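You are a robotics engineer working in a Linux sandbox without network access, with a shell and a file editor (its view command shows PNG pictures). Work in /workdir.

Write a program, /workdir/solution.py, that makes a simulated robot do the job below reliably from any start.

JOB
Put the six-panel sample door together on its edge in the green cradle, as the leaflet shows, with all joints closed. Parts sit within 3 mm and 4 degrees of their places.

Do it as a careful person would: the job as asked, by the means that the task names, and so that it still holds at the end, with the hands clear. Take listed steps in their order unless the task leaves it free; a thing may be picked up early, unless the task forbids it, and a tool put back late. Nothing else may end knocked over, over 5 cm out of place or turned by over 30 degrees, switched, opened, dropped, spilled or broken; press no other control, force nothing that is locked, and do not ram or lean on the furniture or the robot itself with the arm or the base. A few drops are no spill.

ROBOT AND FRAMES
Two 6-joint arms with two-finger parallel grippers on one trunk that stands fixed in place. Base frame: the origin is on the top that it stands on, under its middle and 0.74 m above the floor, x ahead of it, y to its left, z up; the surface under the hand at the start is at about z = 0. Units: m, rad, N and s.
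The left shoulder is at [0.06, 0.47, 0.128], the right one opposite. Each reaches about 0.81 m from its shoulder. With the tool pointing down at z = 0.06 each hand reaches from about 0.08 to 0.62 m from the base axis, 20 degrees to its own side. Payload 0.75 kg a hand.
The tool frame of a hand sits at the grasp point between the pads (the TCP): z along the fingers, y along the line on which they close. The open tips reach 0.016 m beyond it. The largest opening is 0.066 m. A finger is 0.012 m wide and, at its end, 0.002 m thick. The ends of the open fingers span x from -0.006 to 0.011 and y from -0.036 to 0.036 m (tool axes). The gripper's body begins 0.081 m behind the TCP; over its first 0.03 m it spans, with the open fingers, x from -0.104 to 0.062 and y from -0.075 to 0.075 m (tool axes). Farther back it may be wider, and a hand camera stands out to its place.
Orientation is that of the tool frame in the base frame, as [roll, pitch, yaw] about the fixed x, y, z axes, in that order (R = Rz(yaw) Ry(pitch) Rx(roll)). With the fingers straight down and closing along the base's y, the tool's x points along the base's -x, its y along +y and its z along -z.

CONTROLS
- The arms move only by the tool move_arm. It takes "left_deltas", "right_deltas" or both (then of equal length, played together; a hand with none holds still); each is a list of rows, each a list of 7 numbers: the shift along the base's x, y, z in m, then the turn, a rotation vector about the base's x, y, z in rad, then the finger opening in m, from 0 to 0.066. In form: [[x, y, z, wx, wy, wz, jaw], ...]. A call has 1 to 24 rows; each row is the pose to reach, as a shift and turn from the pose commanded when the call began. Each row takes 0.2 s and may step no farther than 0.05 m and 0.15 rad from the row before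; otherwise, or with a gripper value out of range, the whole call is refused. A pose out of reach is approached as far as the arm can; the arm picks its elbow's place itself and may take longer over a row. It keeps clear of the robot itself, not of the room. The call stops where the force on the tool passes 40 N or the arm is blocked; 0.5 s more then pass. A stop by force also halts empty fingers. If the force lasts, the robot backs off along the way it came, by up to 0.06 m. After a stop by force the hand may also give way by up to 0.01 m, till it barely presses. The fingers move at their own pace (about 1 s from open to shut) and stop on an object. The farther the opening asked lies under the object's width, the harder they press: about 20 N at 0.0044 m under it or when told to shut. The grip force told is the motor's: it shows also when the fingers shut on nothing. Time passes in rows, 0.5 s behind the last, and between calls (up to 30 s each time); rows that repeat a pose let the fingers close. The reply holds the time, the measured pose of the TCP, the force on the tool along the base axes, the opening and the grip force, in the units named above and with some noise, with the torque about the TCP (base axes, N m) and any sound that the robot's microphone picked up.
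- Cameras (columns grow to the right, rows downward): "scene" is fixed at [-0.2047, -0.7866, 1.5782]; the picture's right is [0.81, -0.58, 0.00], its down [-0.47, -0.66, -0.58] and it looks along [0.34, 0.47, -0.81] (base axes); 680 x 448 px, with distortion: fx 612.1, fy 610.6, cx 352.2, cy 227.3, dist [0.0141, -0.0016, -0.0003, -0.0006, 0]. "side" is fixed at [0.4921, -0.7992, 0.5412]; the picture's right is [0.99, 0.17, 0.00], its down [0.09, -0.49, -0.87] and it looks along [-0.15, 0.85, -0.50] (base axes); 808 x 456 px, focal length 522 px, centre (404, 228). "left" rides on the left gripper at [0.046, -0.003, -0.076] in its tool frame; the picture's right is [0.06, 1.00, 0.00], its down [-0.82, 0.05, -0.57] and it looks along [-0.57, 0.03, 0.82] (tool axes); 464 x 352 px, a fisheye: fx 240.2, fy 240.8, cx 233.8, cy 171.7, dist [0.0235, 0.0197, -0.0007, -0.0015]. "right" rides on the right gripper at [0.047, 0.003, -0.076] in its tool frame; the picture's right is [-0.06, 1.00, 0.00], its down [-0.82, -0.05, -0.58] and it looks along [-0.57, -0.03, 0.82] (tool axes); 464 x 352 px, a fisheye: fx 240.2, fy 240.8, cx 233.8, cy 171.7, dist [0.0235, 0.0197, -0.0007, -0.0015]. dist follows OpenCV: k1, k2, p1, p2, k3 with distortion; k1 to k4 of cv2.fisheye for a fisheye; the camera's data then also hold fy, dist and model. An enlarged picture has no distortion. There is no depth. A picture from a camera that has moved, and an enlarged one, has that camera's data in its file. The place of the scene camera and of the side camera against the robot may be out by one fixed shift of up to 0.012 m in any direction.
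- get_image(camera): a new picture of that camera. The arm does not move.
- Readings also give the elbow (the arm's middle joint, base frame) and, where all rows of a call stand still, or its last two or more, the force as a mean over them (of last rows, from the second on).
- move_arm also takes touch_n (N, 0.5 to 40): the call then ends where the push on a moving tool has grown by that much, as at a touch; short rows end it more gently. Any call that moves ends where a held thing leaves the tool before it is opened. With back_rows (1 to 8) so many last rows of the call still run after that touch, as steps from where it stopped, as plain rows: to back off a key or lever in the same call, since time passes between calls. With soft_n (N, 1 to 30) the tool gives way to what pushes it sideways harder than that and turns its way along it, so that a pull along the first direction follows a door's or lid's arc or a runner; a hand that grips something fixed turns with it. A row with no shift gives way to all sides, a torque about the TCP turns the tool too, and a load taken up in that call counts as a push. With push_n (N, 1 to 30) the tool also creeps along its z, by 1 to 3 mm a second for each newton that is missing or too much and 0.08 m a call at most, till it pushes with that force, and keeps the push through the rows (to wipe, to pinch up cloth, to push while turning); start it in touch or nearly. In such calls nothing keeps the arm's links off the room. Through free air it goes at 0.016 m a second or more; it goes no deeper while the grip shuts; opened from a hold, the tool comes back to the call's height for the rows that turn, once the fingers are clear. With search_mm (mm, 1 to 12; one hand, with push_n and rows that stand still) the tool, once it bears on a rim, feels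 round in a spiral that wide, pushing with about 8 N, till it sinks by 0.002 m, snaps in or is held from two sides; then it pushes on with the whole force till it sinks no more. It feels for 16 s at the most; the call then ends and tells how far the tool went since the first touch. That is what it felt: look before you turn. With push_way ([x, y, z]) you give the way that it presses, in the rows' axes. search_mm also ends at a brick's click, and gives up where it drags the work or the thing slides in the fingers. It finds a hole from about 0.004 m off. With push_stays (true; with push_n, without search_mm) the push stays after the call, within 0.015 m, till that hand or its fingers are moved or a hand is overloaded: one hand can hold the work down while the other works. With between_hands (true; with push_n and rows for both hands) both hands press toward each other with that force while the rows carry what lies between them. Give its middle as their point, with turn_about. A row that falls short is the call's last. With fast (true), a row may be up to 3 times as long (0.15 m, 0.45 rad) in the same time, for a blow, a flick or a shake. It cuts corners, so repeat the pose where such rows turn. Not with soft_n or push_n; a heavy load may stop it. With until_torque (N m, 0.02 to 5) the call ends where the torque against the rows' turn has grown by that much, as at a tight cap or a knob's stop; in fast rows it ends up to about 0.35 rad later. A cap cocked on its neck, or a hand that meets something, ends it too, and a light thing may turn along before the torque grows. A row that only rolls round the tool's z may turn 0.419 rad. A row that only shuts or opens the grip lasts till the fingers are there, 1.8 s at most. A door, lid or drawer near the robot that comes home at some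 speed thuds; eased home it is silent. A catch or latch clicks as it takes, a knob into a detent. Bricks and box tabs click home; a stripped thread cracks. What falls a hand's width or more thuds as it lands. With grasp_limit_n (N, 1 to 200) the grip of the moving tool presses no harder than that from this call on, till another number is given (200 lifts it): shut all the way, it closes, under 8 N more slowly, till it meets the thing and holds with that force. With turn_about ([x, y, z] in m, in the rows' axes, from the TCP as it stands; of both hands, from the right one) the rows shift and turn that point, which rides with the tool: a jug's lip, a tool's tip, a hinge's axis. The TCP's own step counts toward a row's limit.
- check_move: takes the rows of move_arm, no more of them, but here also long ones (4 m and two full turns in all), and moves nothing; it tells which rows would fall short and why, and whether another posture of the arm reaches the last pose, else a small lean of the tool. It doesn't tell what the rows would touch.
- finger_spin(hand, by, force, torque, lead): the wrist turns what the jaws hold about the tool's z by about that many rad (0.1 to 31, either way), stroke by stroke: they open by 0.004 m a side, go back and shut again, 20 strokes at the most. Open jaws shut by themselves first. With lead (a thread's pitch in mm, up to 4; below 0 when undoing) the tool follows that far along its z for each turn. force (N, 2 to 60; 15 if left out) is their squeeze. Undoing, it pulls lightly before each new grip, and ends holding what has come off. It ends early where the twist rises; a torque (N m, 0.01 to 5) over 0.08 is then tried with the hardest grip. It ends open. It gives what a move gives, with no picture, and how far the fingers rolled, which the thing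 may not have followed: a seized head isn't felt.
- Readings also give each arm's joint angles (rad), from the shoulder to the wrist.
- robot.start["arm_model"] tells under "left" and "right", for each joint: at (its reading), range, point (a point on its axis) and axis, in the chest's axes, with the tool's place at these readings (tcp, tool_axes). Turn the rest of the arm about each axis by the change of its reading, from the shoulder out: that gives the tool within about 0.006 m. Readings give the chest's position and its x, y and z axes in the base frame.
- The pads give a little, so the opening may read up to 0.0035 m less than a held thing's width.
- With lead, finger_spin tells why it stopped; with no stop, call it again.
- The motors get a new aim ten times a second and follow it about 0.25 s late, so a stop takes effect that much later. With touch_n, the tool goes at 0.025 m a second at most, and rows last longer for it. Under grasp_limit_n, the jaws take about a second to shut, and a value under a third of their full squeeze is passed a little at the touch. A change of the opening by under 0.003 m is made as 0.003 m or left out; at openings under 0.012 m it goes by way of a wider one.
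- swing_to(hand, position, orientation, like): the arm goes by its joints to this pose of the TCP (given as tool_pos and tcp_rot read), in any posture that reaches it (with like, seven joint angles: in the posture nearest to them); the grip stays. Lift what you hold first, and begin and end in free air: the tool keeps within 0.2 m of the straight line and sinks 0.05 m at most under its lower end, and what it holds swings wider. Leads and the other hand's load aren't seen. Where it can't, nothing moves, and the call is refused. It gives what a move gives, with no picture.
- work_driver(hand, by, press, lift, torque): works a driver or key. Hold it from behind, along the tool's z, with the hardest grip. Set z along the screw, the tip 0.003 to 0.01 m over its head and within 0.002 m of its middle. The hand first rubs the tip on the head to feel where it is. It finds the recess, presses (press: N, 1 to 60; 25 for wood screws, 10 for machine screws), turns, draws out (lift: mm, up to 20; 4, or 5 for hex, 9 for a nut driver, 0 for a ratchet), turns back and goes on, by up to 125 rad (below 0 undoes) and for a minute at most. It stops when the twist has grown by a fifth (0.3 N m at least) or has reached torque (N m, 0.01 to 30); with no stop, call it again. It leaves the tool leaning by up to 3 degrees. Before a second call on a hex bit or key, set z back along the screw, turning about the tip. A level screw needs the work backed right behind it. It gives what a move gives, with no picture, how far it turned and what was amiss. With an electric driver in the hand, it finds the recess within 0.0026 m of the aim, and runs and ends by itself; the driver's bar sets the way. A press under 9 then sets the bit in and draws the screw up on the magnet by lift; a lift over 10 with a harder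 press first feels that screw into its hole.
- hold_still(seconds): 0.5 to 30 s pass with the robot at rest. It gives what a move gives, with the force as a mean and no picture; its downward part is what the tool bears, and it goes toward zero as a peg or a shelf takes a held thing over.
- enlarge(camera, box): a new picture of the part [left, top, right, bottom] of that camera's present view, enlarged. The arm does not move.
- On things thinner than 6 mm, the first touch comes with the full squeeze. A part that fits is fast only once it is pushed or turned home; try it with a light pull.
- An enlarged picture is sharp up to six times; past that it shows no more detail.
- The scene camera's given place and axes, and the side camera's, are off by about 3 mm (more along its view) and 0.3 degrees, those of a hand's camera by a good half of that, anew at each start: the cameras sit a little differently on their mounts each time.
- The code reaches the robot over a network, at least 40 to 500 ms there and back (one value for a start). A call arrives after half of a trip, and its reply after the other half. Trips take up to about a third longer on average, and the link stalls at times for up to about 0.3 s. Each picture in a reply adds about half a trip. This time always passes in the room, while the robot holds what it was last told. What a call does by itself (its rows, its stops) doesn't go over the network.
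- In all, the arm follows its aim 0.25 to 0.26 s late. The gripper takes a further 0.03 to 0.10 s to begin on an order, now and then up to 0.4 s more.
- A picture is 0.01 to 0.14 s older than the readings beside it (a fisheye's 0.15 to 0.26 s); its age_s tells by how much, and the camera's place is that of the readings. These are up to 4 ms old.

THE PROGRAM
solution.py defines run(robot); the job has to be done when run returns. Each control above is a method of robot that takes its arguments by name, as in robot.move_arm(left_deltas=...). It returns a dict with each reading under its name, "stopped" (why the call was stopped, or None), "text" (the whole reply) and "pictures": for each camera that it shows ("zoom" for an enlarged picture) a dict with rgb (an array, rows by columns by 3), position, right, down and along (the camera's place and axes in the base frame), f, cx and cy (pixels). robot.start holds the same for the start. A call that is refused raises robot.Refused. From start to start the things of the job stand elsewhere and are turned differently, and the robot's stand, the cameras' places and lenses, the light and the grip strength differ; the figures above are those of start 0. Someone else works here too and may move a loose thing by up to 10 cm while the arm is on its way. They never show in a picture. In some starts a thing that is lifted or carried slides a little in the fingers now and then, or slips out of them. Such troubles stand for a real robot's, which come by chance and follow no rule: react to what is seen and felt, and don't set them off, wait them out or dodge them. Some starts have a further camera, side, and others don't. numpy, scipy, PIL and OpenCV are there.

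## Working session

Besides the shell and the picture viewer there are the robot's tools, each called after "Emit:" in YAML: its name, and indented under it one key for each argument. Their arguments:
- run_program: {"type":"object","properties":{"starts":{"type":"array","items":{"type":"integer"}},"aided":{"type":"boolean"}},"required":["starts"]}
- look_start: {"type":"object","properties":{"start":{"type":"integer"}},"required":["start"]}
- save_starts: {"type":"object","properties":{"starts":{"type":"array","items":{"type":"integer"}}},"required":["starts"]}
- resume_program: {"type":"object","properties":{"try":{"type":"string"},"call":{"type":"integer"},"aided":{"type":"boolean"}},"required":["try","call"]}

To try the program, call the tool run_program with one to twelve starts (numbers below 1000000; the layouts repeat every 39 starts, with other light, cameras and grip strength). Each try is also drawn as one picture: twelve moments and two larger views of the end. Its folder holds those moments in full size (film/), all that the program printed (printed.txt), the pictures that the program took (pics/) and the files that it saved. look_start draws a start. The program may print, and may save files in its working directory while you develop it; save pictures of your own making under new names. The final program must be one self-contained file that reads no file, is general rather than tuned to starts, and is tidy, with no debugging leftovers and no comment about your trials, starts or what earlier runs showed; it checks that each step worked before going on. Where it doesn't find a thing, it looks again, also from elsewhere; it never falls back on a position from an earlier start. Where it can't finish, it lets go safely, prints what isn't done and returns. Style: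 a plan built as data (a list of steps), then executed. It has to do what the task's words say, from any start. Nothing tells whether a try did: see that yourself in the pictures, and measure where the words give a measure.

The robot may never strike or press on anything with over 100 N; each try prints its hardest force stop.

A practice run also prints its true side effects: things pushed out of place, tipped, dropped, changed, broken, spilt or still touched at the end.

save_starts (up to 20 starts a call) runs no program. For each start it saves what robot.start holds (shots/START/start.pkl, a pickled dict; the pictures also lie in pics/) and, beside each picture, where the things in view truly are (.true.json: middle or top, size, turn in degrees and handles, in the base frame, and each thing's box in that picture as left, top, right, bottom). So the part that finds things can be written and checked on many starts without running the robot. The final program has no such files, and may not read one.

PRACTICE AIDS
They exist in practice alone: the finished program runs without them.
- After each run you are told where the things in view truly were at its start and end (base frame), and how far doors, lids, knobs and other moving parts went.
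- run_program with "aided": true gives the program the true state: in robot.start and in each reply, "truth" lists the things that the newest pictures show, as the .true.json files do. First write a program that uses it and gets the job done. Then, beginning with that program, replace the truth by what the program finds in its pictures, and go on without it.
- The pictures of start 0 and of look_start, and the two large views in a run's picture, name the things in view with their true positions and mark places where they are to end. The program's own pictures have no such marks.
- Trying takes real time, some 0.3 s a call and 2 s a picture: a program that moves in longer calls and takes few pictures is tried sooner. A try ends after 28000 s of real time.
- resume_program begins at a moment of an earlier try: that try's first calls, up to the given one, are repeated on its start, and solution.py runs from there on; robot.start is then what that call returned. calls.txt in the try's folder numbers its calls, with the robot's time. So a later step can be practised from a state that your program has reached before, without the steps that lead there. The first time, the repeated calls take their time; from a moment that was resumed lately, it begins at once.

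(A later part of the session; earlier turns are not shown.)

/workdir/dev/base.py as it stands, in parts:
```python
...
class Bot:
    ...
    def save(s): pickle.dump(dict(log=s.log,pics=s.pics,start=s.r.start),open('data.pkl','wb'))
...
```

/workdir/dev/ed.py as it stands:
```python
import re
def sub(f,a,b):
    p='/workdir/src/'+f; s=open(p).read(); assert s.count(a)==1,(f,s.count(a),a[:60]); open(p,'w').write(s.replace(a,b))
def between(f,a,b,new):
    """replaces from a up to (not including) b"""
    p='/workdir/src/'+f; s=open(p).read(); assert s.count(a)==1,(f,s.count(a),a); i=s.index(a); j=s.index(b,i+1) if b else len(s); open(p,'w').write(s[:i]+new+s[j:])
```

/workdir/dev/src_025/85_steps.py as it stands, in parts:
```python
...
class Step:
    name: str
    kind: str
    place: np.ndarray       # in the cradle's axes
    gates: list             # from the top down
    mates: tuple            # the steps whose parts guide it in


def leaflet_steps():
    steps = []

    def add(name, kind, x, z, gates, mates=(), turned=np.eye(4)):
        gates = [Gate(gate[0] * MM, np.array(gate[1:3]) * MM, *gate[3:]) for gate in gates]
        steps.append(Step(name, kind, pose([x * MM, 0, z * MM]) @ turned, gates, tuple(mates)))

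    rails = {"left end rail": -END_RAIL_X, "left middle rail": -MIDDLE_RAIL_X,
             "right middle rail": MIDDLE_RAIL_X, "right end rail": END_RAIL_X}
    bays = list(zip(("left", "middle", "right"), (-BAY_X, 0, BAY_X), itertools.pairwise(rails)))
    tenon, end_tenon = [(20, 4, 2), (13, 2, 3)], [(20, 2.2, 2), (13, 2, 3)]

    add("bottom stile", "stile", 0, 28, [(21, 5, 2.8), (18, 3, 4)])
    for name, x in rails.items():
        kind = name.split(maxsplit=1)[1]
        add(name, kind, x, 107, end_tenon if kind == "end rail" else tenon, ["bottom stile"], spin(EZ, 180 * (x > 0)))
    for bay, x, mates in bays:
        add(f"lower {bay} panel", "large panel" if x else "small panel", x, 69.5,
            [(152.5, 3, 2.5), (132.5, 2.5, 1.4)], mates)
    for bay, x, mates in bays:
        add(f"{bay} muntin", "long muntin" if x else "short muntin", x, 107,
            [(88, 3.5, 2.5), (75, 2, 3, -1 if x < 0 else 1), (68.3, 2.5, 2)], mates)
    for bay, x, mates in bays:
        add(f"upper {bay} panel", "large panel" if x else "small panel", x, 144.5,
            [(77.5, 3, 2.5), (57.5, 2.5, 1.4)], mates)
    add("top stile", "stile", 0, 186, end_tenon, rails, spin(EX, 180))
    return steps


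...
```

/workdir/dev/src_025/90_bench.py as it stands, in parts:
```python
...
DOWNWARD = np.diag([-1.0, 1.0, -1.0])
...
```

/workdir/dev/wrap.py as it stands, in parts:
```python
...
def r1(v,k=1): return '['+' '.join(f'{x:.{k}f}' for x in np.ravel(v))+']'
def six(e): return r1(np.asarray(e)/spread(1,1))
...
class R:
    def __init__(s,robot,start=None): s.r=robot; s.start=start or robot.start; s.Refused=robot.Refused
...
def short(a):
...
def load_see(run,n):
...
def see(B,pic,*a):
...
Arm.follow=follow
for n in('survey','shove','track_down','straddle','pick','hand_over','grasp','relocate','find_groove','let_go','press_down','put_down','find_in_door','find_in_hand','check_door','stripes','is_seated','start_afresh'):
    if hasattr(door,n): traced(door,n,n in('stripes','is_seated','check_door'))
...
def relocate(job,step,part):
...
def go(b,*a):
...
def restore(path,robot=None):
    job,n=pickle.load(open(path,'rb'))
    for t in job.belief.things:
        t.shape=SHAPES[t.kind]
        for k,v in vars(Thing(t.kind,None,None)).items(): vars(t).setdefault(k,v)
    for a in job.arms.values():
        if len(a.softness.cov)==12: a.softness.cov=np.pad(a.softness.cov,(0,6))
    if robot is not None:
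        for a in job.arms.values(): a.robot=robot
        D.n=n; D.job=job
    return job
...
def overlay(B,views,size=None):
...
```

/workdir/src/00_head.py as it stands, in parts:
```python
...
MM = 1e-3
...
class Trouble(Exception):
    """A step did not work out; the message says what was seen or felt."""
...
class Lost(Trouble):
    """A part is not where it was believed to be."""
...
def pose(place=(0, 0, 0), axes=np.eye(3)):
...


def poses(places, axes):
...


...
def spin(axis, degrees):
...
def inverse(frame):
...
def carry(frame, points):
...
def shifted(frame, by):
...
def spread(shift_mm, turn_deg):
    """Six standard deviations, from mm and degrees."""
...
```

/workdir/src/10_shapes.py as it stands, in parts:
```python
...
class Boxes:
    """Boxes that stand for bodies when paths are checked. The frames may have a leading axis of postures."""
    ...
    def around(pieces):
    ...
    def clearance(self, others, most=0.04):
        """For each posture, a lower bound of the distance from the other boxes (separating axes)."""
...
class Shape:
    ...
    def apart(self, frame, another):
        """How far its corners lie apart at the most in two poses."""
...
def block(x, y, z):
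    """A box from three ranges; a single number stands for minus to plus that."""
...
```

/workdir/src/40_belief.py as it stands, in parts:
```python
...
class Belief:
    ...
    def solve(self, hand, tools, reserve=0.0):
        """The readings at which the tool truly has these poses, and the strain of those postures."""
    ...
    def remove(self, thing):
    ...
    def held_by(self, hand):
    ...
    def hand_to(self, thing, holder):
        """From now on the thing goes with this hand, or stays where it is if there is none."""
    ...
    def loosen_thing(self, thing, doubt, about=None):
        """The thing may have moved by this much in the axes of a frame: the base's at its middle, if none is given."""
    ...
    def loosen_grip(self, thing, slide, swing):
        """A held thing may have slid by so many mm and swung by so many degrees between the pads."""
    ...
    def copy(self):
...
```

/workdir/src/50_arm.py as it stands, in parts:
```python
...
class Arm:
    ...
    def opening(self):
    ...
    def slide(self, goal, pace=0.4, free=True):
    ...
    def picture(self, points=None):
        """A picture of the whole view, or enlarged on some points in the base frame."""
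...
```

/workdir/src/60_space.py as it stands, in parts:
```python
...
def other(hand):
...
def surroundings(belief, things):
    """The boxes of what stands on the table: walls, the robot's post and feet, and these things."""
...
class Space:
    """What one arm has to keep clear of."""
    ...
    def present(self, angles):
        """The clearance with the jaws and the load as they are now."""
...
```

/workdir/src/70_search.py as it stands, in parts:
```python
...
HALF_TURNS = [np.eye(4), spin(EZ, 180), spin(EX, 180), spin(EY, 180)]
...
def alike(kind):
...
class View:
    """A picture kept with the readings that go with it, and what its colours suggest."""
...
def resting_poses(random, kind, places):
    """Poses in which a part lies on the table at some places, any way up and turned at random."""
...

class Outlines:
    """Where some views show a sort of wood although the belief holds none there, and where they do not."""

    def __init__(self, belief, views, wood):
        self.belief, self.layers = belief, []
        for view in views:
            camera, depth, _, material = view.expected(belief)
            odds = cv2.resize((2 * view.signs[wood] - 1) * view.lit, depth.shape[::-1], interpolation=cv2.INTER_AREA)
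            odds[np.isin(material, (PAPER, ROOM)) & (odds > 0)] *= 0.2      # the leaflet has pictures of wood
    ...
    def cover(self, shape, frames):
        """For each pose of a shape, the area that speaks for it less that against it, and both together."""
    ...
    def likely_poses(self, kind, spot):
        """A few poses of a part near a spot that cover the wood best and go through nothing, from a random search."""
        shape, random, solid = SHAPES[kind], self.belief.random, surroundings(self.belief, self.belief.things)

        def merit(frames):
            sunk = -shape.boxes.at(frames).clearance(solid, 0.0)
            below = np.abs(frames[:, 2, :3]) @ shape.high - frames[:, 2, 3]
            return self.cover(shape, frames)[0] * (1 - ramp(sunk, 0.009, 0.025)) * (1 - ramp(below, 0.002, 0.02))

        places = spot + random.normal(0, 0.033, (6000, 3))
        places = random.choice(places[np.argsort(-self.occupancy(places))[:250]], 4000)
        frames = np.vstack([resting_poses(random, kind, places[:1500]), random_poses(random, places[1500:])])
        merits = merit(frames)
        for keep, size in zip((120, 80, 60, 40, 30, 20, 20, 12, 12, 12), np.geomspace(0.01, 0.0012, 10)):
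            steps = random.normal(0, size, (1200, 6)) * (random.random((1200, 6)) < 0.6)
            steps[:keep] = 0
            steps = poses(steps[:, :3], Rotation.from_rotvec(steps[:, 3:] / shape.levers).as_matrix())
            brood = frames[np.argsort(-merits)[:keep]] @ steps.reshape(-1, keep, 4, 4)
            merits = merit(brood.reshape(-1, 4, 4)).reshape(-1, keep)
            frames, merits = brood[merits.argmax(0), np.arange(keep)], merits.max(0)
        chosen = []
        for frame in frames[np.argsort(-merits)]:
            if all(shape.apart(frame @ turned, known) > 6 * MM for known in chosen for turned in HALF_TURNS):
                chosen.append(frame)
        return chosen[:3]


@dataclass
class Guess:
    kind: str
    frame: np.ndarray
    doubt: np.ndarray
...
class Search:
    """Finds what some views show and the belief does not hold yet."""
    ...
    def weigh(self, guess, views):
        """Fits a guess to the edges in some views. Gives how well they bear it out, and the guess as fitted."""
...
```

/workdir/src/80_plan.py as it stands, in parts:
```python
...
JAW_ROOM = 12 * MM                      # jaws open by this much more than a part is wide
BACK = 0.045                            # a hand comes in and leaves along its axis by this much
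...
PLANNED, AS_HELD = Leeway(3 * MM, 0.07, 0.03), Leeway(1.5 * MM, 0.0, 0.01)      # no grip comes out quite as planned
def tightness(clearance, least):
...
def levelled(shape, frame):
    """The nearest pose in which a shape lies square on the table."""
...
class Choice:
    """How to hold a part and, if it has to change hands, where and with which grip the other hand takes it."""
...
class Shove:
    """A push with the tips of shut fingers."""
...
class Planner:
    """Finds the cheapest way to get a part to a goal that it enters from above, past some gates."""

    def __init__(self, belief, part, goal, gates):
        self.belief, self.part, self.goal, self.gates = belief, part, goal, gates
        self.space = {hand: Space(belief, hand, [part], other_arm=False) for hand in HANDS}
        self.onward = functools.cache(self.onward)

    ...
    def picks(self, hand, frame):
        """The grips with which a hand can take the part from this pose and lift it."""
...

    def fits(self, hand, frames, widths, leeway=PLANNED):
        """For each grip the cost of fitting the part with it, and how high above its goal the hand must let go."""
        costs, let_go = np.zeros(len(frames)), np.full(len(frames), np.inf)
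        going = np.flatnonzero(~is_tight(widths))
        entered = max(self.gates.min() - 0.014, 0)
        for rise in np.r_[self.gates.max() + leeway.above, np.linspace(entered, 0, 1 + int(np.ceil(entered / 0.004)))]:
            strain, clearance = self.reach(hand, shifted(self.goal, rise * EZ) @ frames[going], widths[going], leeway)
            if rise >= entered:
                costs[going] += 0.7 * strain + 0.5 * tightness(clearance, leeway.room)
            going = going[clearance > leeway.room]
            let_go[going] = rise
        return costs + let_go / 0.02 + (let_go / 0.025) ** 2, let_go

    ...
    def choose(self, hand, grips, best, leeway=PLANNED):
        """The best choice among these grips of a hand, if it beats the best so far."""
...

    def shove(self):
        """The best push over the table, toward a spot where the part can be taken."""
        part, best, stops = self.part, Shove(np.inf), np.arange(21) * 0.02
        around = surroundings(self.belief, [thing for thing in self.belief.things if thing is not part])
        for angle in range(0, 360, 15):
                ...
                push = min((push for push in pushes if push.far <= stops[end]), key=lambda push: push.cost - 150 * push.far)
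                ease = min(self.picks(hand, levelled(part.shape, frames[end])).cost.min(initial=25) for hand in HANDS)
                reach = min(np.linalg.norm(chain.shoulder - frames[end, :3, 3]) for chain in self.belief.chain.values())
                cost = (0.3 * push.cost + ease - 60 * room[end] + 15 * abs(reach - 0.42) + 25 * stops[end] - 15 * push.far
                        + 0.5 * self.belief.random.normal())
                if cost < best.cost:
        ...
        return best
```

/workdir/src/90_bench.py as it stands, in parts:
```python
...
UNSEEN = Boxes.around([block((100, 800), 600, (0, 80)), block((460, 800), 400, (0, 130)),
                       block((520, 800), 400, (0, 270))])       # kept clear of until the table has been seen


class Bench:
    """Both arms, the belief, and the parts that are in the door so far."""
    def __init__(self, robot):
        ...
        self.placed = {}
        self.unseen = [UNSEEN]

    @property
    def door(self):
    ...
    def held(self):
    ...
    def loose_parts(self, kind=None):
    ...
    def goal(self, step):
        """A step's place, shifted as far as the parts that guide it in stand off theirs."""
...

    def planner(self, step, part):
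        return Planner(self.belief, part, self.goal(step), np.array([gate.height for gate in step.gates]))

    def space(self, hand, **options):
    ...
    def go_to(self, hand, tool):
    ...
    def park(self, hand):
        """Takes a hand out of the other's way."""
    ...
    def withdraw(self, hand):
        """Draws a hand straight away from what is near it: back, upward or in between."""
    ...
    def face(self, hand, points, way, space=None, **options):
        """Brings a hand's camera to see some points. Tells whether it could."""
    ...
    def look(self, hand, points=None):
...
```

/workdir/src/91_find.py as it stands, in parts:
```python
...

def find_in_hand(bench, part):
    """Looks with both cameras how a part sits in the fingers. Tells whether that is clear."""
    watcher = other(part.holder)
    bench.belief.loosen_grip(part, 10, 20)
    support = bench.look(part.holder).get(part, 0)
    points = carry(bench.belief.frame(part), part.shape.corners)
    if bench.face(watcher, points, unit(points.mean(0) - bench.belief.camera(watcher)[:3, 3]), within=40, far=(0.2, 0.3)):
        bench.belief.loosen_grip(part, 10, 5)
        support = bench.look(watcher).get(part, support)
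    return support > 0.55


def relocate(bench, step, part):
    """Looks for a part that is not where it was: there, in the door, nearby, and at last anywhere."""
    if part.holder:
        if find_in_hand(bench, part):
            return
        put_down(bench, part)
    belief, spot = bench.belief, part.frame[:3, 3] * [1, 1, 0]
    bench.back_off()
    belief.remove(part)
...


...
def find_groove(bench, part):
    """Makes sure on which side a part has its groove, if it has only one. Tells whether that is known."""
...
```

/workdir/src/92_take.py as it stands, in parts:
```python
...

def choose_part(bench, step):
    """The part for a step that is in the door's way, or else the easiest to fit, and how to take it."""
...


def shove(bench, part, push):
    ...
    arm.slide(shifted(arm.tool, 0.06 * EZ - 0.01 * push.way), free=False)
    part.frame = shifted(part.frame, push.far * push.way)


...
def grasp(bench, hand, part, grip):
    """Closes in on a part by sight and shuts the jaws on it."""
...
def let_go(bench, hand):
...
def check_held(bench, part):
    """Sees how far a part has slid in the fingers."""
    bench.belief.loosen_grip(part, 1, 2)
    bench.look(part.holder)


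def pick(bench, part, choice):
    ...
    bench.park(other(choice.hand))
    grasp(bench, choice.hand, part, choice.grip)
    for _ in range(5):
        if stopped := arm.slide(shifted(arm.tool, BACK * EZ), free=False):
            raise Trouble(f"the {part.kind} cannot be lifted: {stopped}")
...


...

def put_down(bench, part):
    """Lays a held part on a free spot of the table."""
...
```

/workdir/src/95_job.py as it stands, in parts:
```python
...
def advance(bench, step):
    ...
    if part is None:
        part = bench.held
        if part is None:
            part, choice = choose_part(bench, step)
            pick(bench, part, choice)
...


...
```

```bash
cd /workdir; cp -r src dev/src_032; python - <<'E'
import sys; sys.path.insert(0,'dev')
from ed import *
# --- a wide search for a part that has slid in the fingers
s=open('src/70_search.py').read()
s+='''
    def slid(self, kind, frame, pads):
        """The pose that fits the views best among those that a part can slide and swing to between two pads."""
        shape, random, count = SHAPES[kind], self.belief.random, 9000
        moves = random.normal(size=(count, 6)) * spread((25, 0, 25), (0, 35, 0)) * random.random((count, 1))
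        frames = pads @ poses(moves[:, :3], Rotation.from_rotvec(moves[:, 3:]).as_matrix()) @ inverse(pads) @ frame
        frames = frames[(np.abs((inverse(frames) @ pads)[:, :3, 3]) < shape.high + 6 * MM).all(1)]
        merits = Outlines(self.belief, self.views, shape.material[0]).cover(shape, frames)[0]
        doubt = np.r_[[3 * MM] * 3, np.minimum(4 * MM / shape.levers, 0.1)]
        return max([frame, *distinct(shape, frames[np.argsort(-merits)[:200]], 4)],
                   key=lambda frame: self.weigh(Guess(kind, frame, doubt), self.views)[0])
'''
open('src/70_search.py','w').write(s)
between('70_search.py','        chosen = []\n        for frame in frames[np.argsort(-merits)]:','\n\n@dataclass\nclass Guess','        return distinct(shape, frames[np.argsort(-merits)], 3)\n')
sub('70_search.py','class Outlines:','''def distinct(shape, frames, count):
    """The first few of some poses of a shape that do not look alike."""
    chosen = []
    for frame in frames:
        if len(chosen) < count and all(shape.apart(frame @ turned, known) > 6 * MM
                                       for known in chosen for turned in HALF_TURNS):
            chosen.append(frame)
    return chosen


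class Outlines:''')
between('91_find.py','def find_in_hand','def relocate','''def find_in_hand(bench, part):
    """Looks with both cameras how a part sits in the fingers, however far it has slid. Tells whether that is clear."""
    belief, hand, watcher = bench.belief, part.holder, other(part.holder)
    views, tool = [View(belief, bench.arms[hand].picture())], belief.tool(hand)
    across = tool[:3, 1] * np.sign(tool[:3, 1] @ (tool[:3, 3] - belief.chain[watcher].shoulder))
    if bench.face(watcher, carry(belief.frame(part), part.shape.corners), across, within=35, far=(0.22, 0.32)):
        views.append(View(belief, bench.arms[watcher].picture()))
    return refit_grip(belief, part, views)


def refit_grip(belief, part, views):
    bare, tool = belief.copy(), belief.tool(part.holder)
    bare.remove(bare.held_by(part.holder))
    part.frame = inverse(tool) @ Search(bare, views).slid(part.kind, belief.frame(part), tool @ pose(PAD))
    belief.loosen_grip(part, 5, 8)
    supports = [belief.see(view.picture).get(part) for view in reversed(views)]
    return min((support for support in supports if support is not None), default=0) > 0.55


''')
sub('92_take.py','''    bench.belief.loosen_grip(part, 1, 2)
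    bench.look(part.holder)
''','''    bench.belief.loosen_grip(part, 1, 2)
    if bench.look(part.holder).get(part, 1) < 0.5:
        raise Lost(part)
''')
E
grep -n "def inverse" -A8 src/00_head.py; grep -n "def spread" -A5 src/00_head.py; grep -n "def poses" -A8 src/00_head.py; grep -n "class Lost" -A8 src/*.py; grep -n "def picture" -A22 src/50_arm.py
```

```text
83:def inverse(frame):
84-    return pose(-frame[:3, :3].T @ frame[:3, 3], frame[:3, :3].T)
85-
86-
87-def carry(frame, points):
88-    return np.asarray(points) @ frame[:3, :3].T + frame[:3, 3]
89-
90-
91-def nudge(six):
118:def spread(shift_mm, turn_deg):
119-    """Six standard deviations, from mm and degrees."""
120-    return np.r_[np.broadcast_to(shift_mm, 3) * MM, np.broadcast_to(turn_deg, 3) * DEG]
69:def poses(places, axes):
70-    result = np.tile(np.eye(4), (len(places), 1, 1))
71-    result[:, :3, :3], result[:, :3, 3] = axes, places
72-    return result
73-
74-
75-def random_poses(random, places):
76-    return poses(places, Rotation.from_quat(random.normal(size=(len(places), 4))).as_matrix())
77-
src/00_head.py:34:class Lost(Trouble):
src/00_head.py-35-    """A part is not where it was believed to be."""
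src/00_head.py-36-
src/00_head.py-37-    def __init__(self, part):
src/00_head.py-38-        super().__init__(f"the {part.kind} is not where it was")
src/00_head.py-39-        self.part = part
src/00_head.py-40-
src/00_head.py-41-
src/00_head.py-42-# ---------------------------------------------------------------- rigid motions
173:    def picture(self, points=None):
174-        """A picture of the whole view, or enlarged on some points in the base frame."""
175-        box = WHOLE_VIEW
176-        if points is not None:
177-            pixels = lens_pixels(self.fisheye, carry(inverse(self.belief.camera(self.hand)), points))
178-            middle = np.clip((pixels.min(0) + pixels.max(0)) / 2, 40, [424, 312])
179-            half = np.clip(np.ptp(pixels, axis=0).max() / 2 + 8, 38, 150)
180-            box = np.clip(np.r_[middle - half, middle + half], 0, [464, 352] * 2)
181-        reply = self.call(self.robot.enlarge, camera=self.hand, box=[int(edge) for edge in box])
182-        return Picture(self.hand, reply["pictures"]["zoom"])
```

```bash
cd /workdir; python - <<'E'
import sys; sys.path.insert(0,'dev')
from ed import *
sub('70_search.py','(inverse(frames) @ pads)','(np.linalg.inv(frames) @ pads)')
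# --- planner: extra obstacles, heading
sub('80_plan.py','''    def __init__(self, belief, part, goal, gates):
        self.belief, self.part, self.goal, self.gates = belief, part, goal, gates
        self.space = {hand: Space(belief, hand, [part], other_arm=False) for hand in HANDS}''','''    def __init__(self, belief, part, goal, gates, also=()):
        self.belief, self.part, self.goal, self.gates = belief, part, goal, gates
        self.space = {hand: Space(belief, hand, [part], also, other_arm=False) for hand in HANDS}''')
sub('80_plan.py','''    def fits(self, hand, frames, widths, leeway=PLANNED):''','''    def easiest_pick(self, frame):
        """The best way to lift the part from this pose, whatever is to be done with it."""
        choices = [Choice(grip.cost, hand, grip) for hand in HANDS for grip in self.picks(hand, frame)]
        return min(choices, key=lambda choice: choice.cost, default=Choice(np.inf))

    def fits(self, hand, frames, widths, leeway=PLANNED):''')
sub('80_plan.py','''    def shove(self):
        """The best push over the table, toward a spot where the part can be taken."""''','''    def shove(self, heading):
        """The best push over the table toward a spot where the part can be taken; it keeps its heading if it can."""''')
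sub('80_plan.py','''ease = min(self.picks(hand, levelled(part.shape, frames[end])).cost.min(initial=25) for hand in HANDS)''','''ease = min(self.easiest_pick(levelled(part.shape, frames[end])).cost, 25)''')
sub('80_plan.py','''                        + 0.5 * self.belief.random.normal())''','''                        - 5 * way @ heading + 0.5 * self.belief.random.normal())''')
sub('90_bench.py','''        self.unseen = [UNSEEN]
''','''        self.unseen = [UNSEEN]
        self.heading = np.zeros(3)      # of the last push over the table
''')
sub('90_bench.py','''    def planner(self, step, part):
        return Planner(self.belief, part, self.goal(step), np.array([gate.height for gate in step.gates]))
''','''    def planner(self, step, part, also=()):
        return Planner(self.belief, part, self.goal(step), np.array([gate.height for gate in step.gates]), also)
''')
sub('90_bench.py','''       # kept clear of until the table has been seen
''','''       # kept clear of until the table has been seen
DOOR = Boxes.around([block(205, 15, (0, 215))])                 # when it is finished, in the cradle's axes
ALLEYS = Boxes.around([block(240, (-110, 250), (0, 215))])      # before and behind it
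''')
between('92_take.py','def choose_part','def shove(','''def is_hemmed_in(bench, step, part):
    """Whether a loose part is in the door's way, or would be hard to take with the door standing beside it."""
    door = DOOR.at(bench.door.frame)
    room = part.shape.boxes.at(part.frame).clearance(door, 0.1)[0]
    beside = room < 0.1 and abs(carry(inverse(bench.door.frame), part.frame[:3, 3])[0]) < 0.22
    return room < 0 or beside and bench.planner(step, part, [door]).easiest_pick(part.frame).cost > 6


def choose_part(bench, step):
    """The part for a step that is hemmed in, or else the easiest to fit, and how to take it."""
    for _ in range(5):
        best, chosen, parts = Choice(np.inf), None, bench.loose_parts(step.kind)
        parts = [part for part in parts if is_hemmed_in(bench, step, part)] or parts
        for part in parts:
            if find_groove(bench, part):
                planner = bench.planner(step, part)
                for hand in HANDS:
                    choice = planner.choose(hand, planner.picks(hand, part.frame), best)
                    if choice is not best:
                        best, chosen = choice, part
        if chosen:
            return chosen, best
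        if not shove_any(bench, step, parts):
            break
    raise Trouble(f"no {step.kind} lies so that it can be taken and fitted")


def make_room(bench, step):
    """Moves parts into the open that the door would hem in, while they can still be taken."""
    for _ in range(6):
        parts = [part for part in bench.loose_parts() if part.kind != step.kind and is_hemmed_in(bench, step, part)]
        if not parts:
            return
        choice = bench.planner(step, parts[0]).easiest_pick(parts[0].frame)
        if choice.hand:
            pick(bench, parts[0], choice)
            put_down(bench, parts[0])
        elif not shove_any(bench, step, parts):
            return


def shove_any(bench, step, parts):
    """Pushes one of some parts toward a better spot and looks where it has got to. Tells whether it could."""
    push, part = min(((bench.planner(step, part).shove(bench.heading), part) for part in parts),
                     key=lambda pair: pair[0].cost, default=(Shove(np.inf), None))
    if push.hand:
        shove(bench, part, push)
        relocate(bench, step, part)
    return bool(push.hand)


''')
sub('92_take.py','''    part.frame = shifted(part.frame, push.far * push.way)
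''','''    part.frame, bench.heading = shifted(part.frame, push.far * push.way), push.way
''')
sub('92_take.py','''    grasp(bench, choice.hand, part, choice.grip)
    for _ in range(5):''','''    grasp(bench, choice.hand, part, choice.grip)
    bench.heading = np.zeros(3)
    for _ in range(5):''')
between('92_take.py','def put_down',None,'''def free_spot(bench, part):
    """A pose on the table that a held part can be brought to: if possible in the open, and lying square."""
    hand, belief, random, count = part.holder, bench.belief, bench.belief.random, 9000
    frames = resting_poses(random, part.kind, random.uniform([0.15, -0.5], [0.65, 0.5], (count, 2)))
    tilts = random.normal(0, 0.4, (count, 3)) * [1, 1, 0] * (random.random((count, 1)) < 0.4)
    frames[:, :3, :3] = Rotation.from_rotvec(tilts).as_matrix() @ frames[:, :3, :3]
    frames[:, 2, 3] = np.abs(frames[:, 2, :3]) @ part.shape.high + MM
    angles, strain = belief.solve(hand, frames @ inverse(part.frame))
    frames, angles, tilts, strain = (values[np.isfinite(strain)] for values in (frames, angles, tilts, strain))
    others = surroundings(belief, [thing for thing in belief.things if thing is not part])
    room = bench.space(hand, other_arm=False).clearance(angles, belief.opening[hand] + JAW_ROOM)
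    boxes = part.shape.boxes.at(frames)
    costs = (strain + tightness(room, 2 * MM) + tightness(boxes.clearance(others), 0.02) - 60 * boxes.clearance(others)
             + 50 * frames[:, 2, 3] + 30 * np.linalg.norm(tilts, axis=1)
             + 10 * (boxes.clearance(ALLEYS.at(bench.door.frame)) < 0))
    if costs.min(initial=np.inf) == np.inf:
        raise Trouble(f"there is no free spot for the {part.kind}")
    return frames[costs.argmin()]


def put_down(bench, part):
    """Lays a held part on a free spot of the table."""
    hand, spot = part.holder, free_spot(bench, part)
    bench.park(other(hand))
    bench.go_to(hand, shifted(spot, BACK * EZ) @ inverse(part.frame))
    bench.belief.loosen_grip(part, 1, 2)
    bench.look(hand)
    bench.arms[hand].slide(spot @ inverse(part.frame), 0.2, free=False)
    bench.belief.hand_to(part, None)
    let_go(bench, hand)
    part.frame = levelled(part.shape, part.frame)
    bench.belief.loosen_thing(part, spread((2, 2, 1), 2))
''')
sub('95_job.py','''        part = bench.held
        if part is None:
            part, choice''','''        if bench.held and bench.held.kind != step.kind:
            put_down(bench, bench.held)
        part = bench.held
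        if part is None:
            if step.makes_room:
                make_room(bench, step)
            part, choice''')
sub('85_steps.py','''    mates: tuple            # the steps whose parts guide it in
''','''    mates: tuple            # the steps whose parts guide it in
    makes_room: bool = False        # first moves away what the door would hem in
''')
sub('85_steps.py','''    add("top stile", "stile", 0, 186, end_tenon, rails, spin(EX, 180))
''','''    add("top stile", "stile", 0, 186, end_tenon, rails, spin(EX, 180))
    steps[1].makes_room = True      # before anything stands high
''')
E
sed -i "s/for n in('survey','shove',/for n in('make_room','survey','shove',/" dev/wrap.py
sed -i "s/    for a in job.arms.values():\n        if len(a.softness/&/; s/^    job,n=pickle.load(open(path,'rb'))/&; vars(job).setdefault('heading',np.zeros(3))/" dev/wrap.py
cat > dev/t_slid.py <<'E'
import sys; sys.path.insert(0,'/workdir/dev')
from wrap import *
run='032_start49'
b0,p0=load_see(run,658); b1,p1=load_see(run,660)
for use in ([0,1],[0]):
    B=b1.copy(); part=B.held_by('right'); part.frame=load_see(run,647)[0].held_by('right').frame.copy(); F0=part.frame.copy()
    views=[View(b0,p0),View(b1,p1)]; views=[views[i] for i in use]
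    t0=time.time(); r=refit_grip(B,part,views); print(r,f'{time.time()-t0:.1f}s',r1(carry(inverse(F0),PAD)*1e3),'->',r1(carry(inverse(part.frame),PAD)*1e3),six(gap(part.frame,F0)))
    if len(use)==2: Image.fromarray(np.hstack(overlay(B,views))).save('/tmp/m.png')
E
python dev/t_slid.py
```

```text
True 1.2s [-0.6 -0.0 -1.3] -> [-2.1 0.4 33.6] [21.4 -0.3 27.6 -0.1 0.2 0.1]
False 0.4s [-0.6 -0.0 -1.3] -> [-33.0 0.1 -8.7] [-0.6 -0.1 34.7 0.1 61.5 -0.0]
```

View /tmp/m.png

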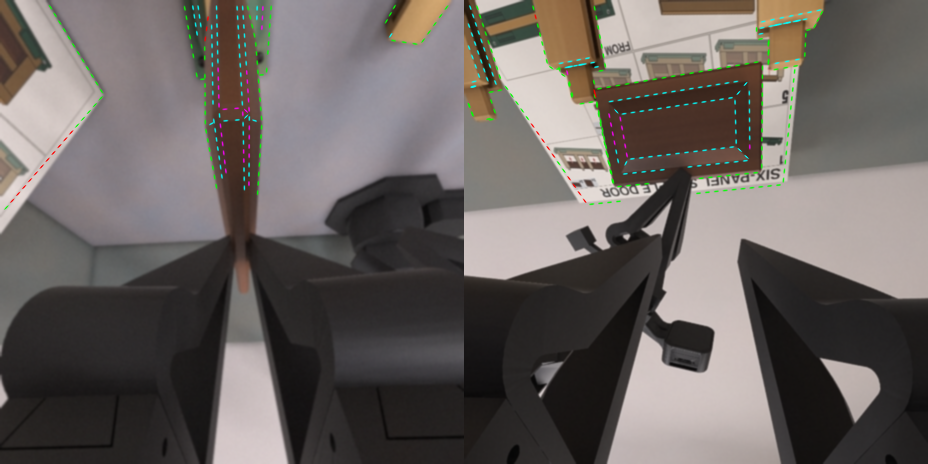

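```bash
cd /workdir; python - <<'E'
import sys; sys.path.insert(0,'dev')
from ed import *
between('91_find.py','def find_in_hand','def relocate','''def find_in_hand(bench, part):
    """Looks with both cameras how a part sits in the fingers, however far it has slid. Tells whether that is clear."""
    belief, hand = bench.belief, part.holder

    def face_part():
        tool, corners = belief.tool(hand), carry(belief.frame(part), part.shape.corners)
        across = tool[:3, 1] * np.sign(tool[:3, 1] @ (tool[:3, 3] - belief.chain[other(hand)].shoulder))
        return bench.face(other(hand), corners, across, within=35, far=(0.22, 0.32))

    if not face_part():
        bench.withdraw(hand)
        bench.park(other(hand))
        bench.hover(hand, (0.24, 0.3), (0.04, 0.1), (0.2, 0.26))
        if not face_part():
            return False
    views = [View(belief, bench.arms[viewer].picture()) for viewer in (other(hand), hand)]
    bare, tool = belief.copy(), belief.tool(hand)
    bare.remove(bare.held_by(hand))
    part.frame = inverse(tool) @ Search(bare, views).slid(part.kind, belief.frame(part), tool @ pose(PAD))
    belief.loosen_grip(part, 5, 8)
    return min([belief.see(view.picture).get(part, 1) for view in views]) > 0.55


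''')
between('90_bench.py','    def park(self','    def withdraw','''    def hover(self, hand, ahead, aside, heights):
        """Brings a hand, pointing down, to the freest of some spots on its own side."""
        side = 1 if hand == "left" else -1
        tools = [pose([x, side * y, z], DOWNWARD) for x, y, z in itertools.product(ahead, aside, heights)]
        angles, strain = self.belief.solve(hand, np.array(tools))
        best = angles[np.argmin(strain - 200 * self.space(hand, other_arm=False).present(angles))]
        if np.abs(best - self.arms[hand].angles).max() > 0.3:
            self.go(hand, best)

    def park(self, hand):
        """Takes a hand out of the other's way."""
        self.hover(hand, (0.36, 0.42), (0.33, 0.39), (0.2, 0.25))

''')
E
cat > dev/t_room.py <<'E'
import sys; sys.path.insert(0,'/workdir/dev')
from wrap import *
for s in sys.argv[1:]:
    job=restore(f'/workdir/runs/{s}/ck/1.pkl'); B=job.belief; step=PLAN[1]; t0=time.time()
    parts=[p for p in job.loose_parts() if is_hemmed_in(job,step,p)]; print(s,[p.kind for p in parts],f'{time.time()-t0:.1f}s')
    for part in parts:
        P=job.planner(step,part); c=P.easiest_pick(part.frame)
        if c.hand:
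            print('  ',short(c)); B.angles[c.hand]=B.solve(c.hand,part.frame@c.grip.frame)[0]; B.opening[c.hand]=c.grip.width; B.hand_to(part,c.hand)
            for _ in range(3):
                t0=time.time(); F=free_spot(job,part); print('   spot',r1(F[:3,3]*1e3,0),r1(F[2,:3],2),f'{time.time()-t0:.1f}s')
        else:
            for _ in range(2):
                t0=time.time(); s=P.shove(np.zeros(3)); print('   shove',f'{s.cost:.1f}',s.hand,s.hand and (r1(s.way,2),s.far),f'{time.time()-t0:.1f}s')
E
python dev/t_room.py 032_start41 032_start40 032_start49 031_start35 032_start42; python dev/names.py
```

```text
032_start41 ['long muntin'] 0.4s
   shove 5.0 right ('[0.26 0.97 0.00]', np.float64(0.08)) 8.4s
   shove 6.1 right ('[0.26 0.97 0.00]', np.float64(0.04)) 8.3s
032_start40 ['long muntin'] 0.3s
   cost 0.5 left w20 at [0 0 4] z[0.00 0.00 -1.00]
   spot [625 460 13] [0.00 0.00 1.00] 0.3s
   spot [155 235 13] [0.00 0.00 1.00] 0.2s
   spot [181 286 13] [0.00 0.00 1.00] 0.2s
032_start49 ['short muntin'] 0.3s
   cost 0.6 left w20 at [0 0 3] z[-0.34 0.00 -0.94]
   spot [530 436 13] [0.00 0.00 1.00] 0.4s
   spot [515 479 13] [0.00 0.00 1.00] 0.2s
   spot [435 491 13] [0.00 0.00 1.00] 0.2s
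031_start35 ['stile', 'long muntin'] 0.4s
   cost 0.7 left w32 at [0 -3 0] z[0.17 0.98 0.00]
   spot [259 16 11] [0.00 -1.00 0.00] 0.2s
   spot [164 76 11] [-0.00 -1.00 -0.00] 0.3s
   spot [163 16 11] [-0.00 -1.00 -0.00] 0.3s
   cost 0.6 left w20 at [0 0 3] z[-0.77 0.00 -0.64]
   spot [218 69 13] [0.00 0.00 1.00] 0.2s
   spot [164 92 13] [0.00 0.00 1.00] 0.2s
   spot [212 68 13] [0.00 0.00 1.00] 0.2s
032_start42 [] 0.0s
unused []
unused methods []
lines 2742 long 16
```

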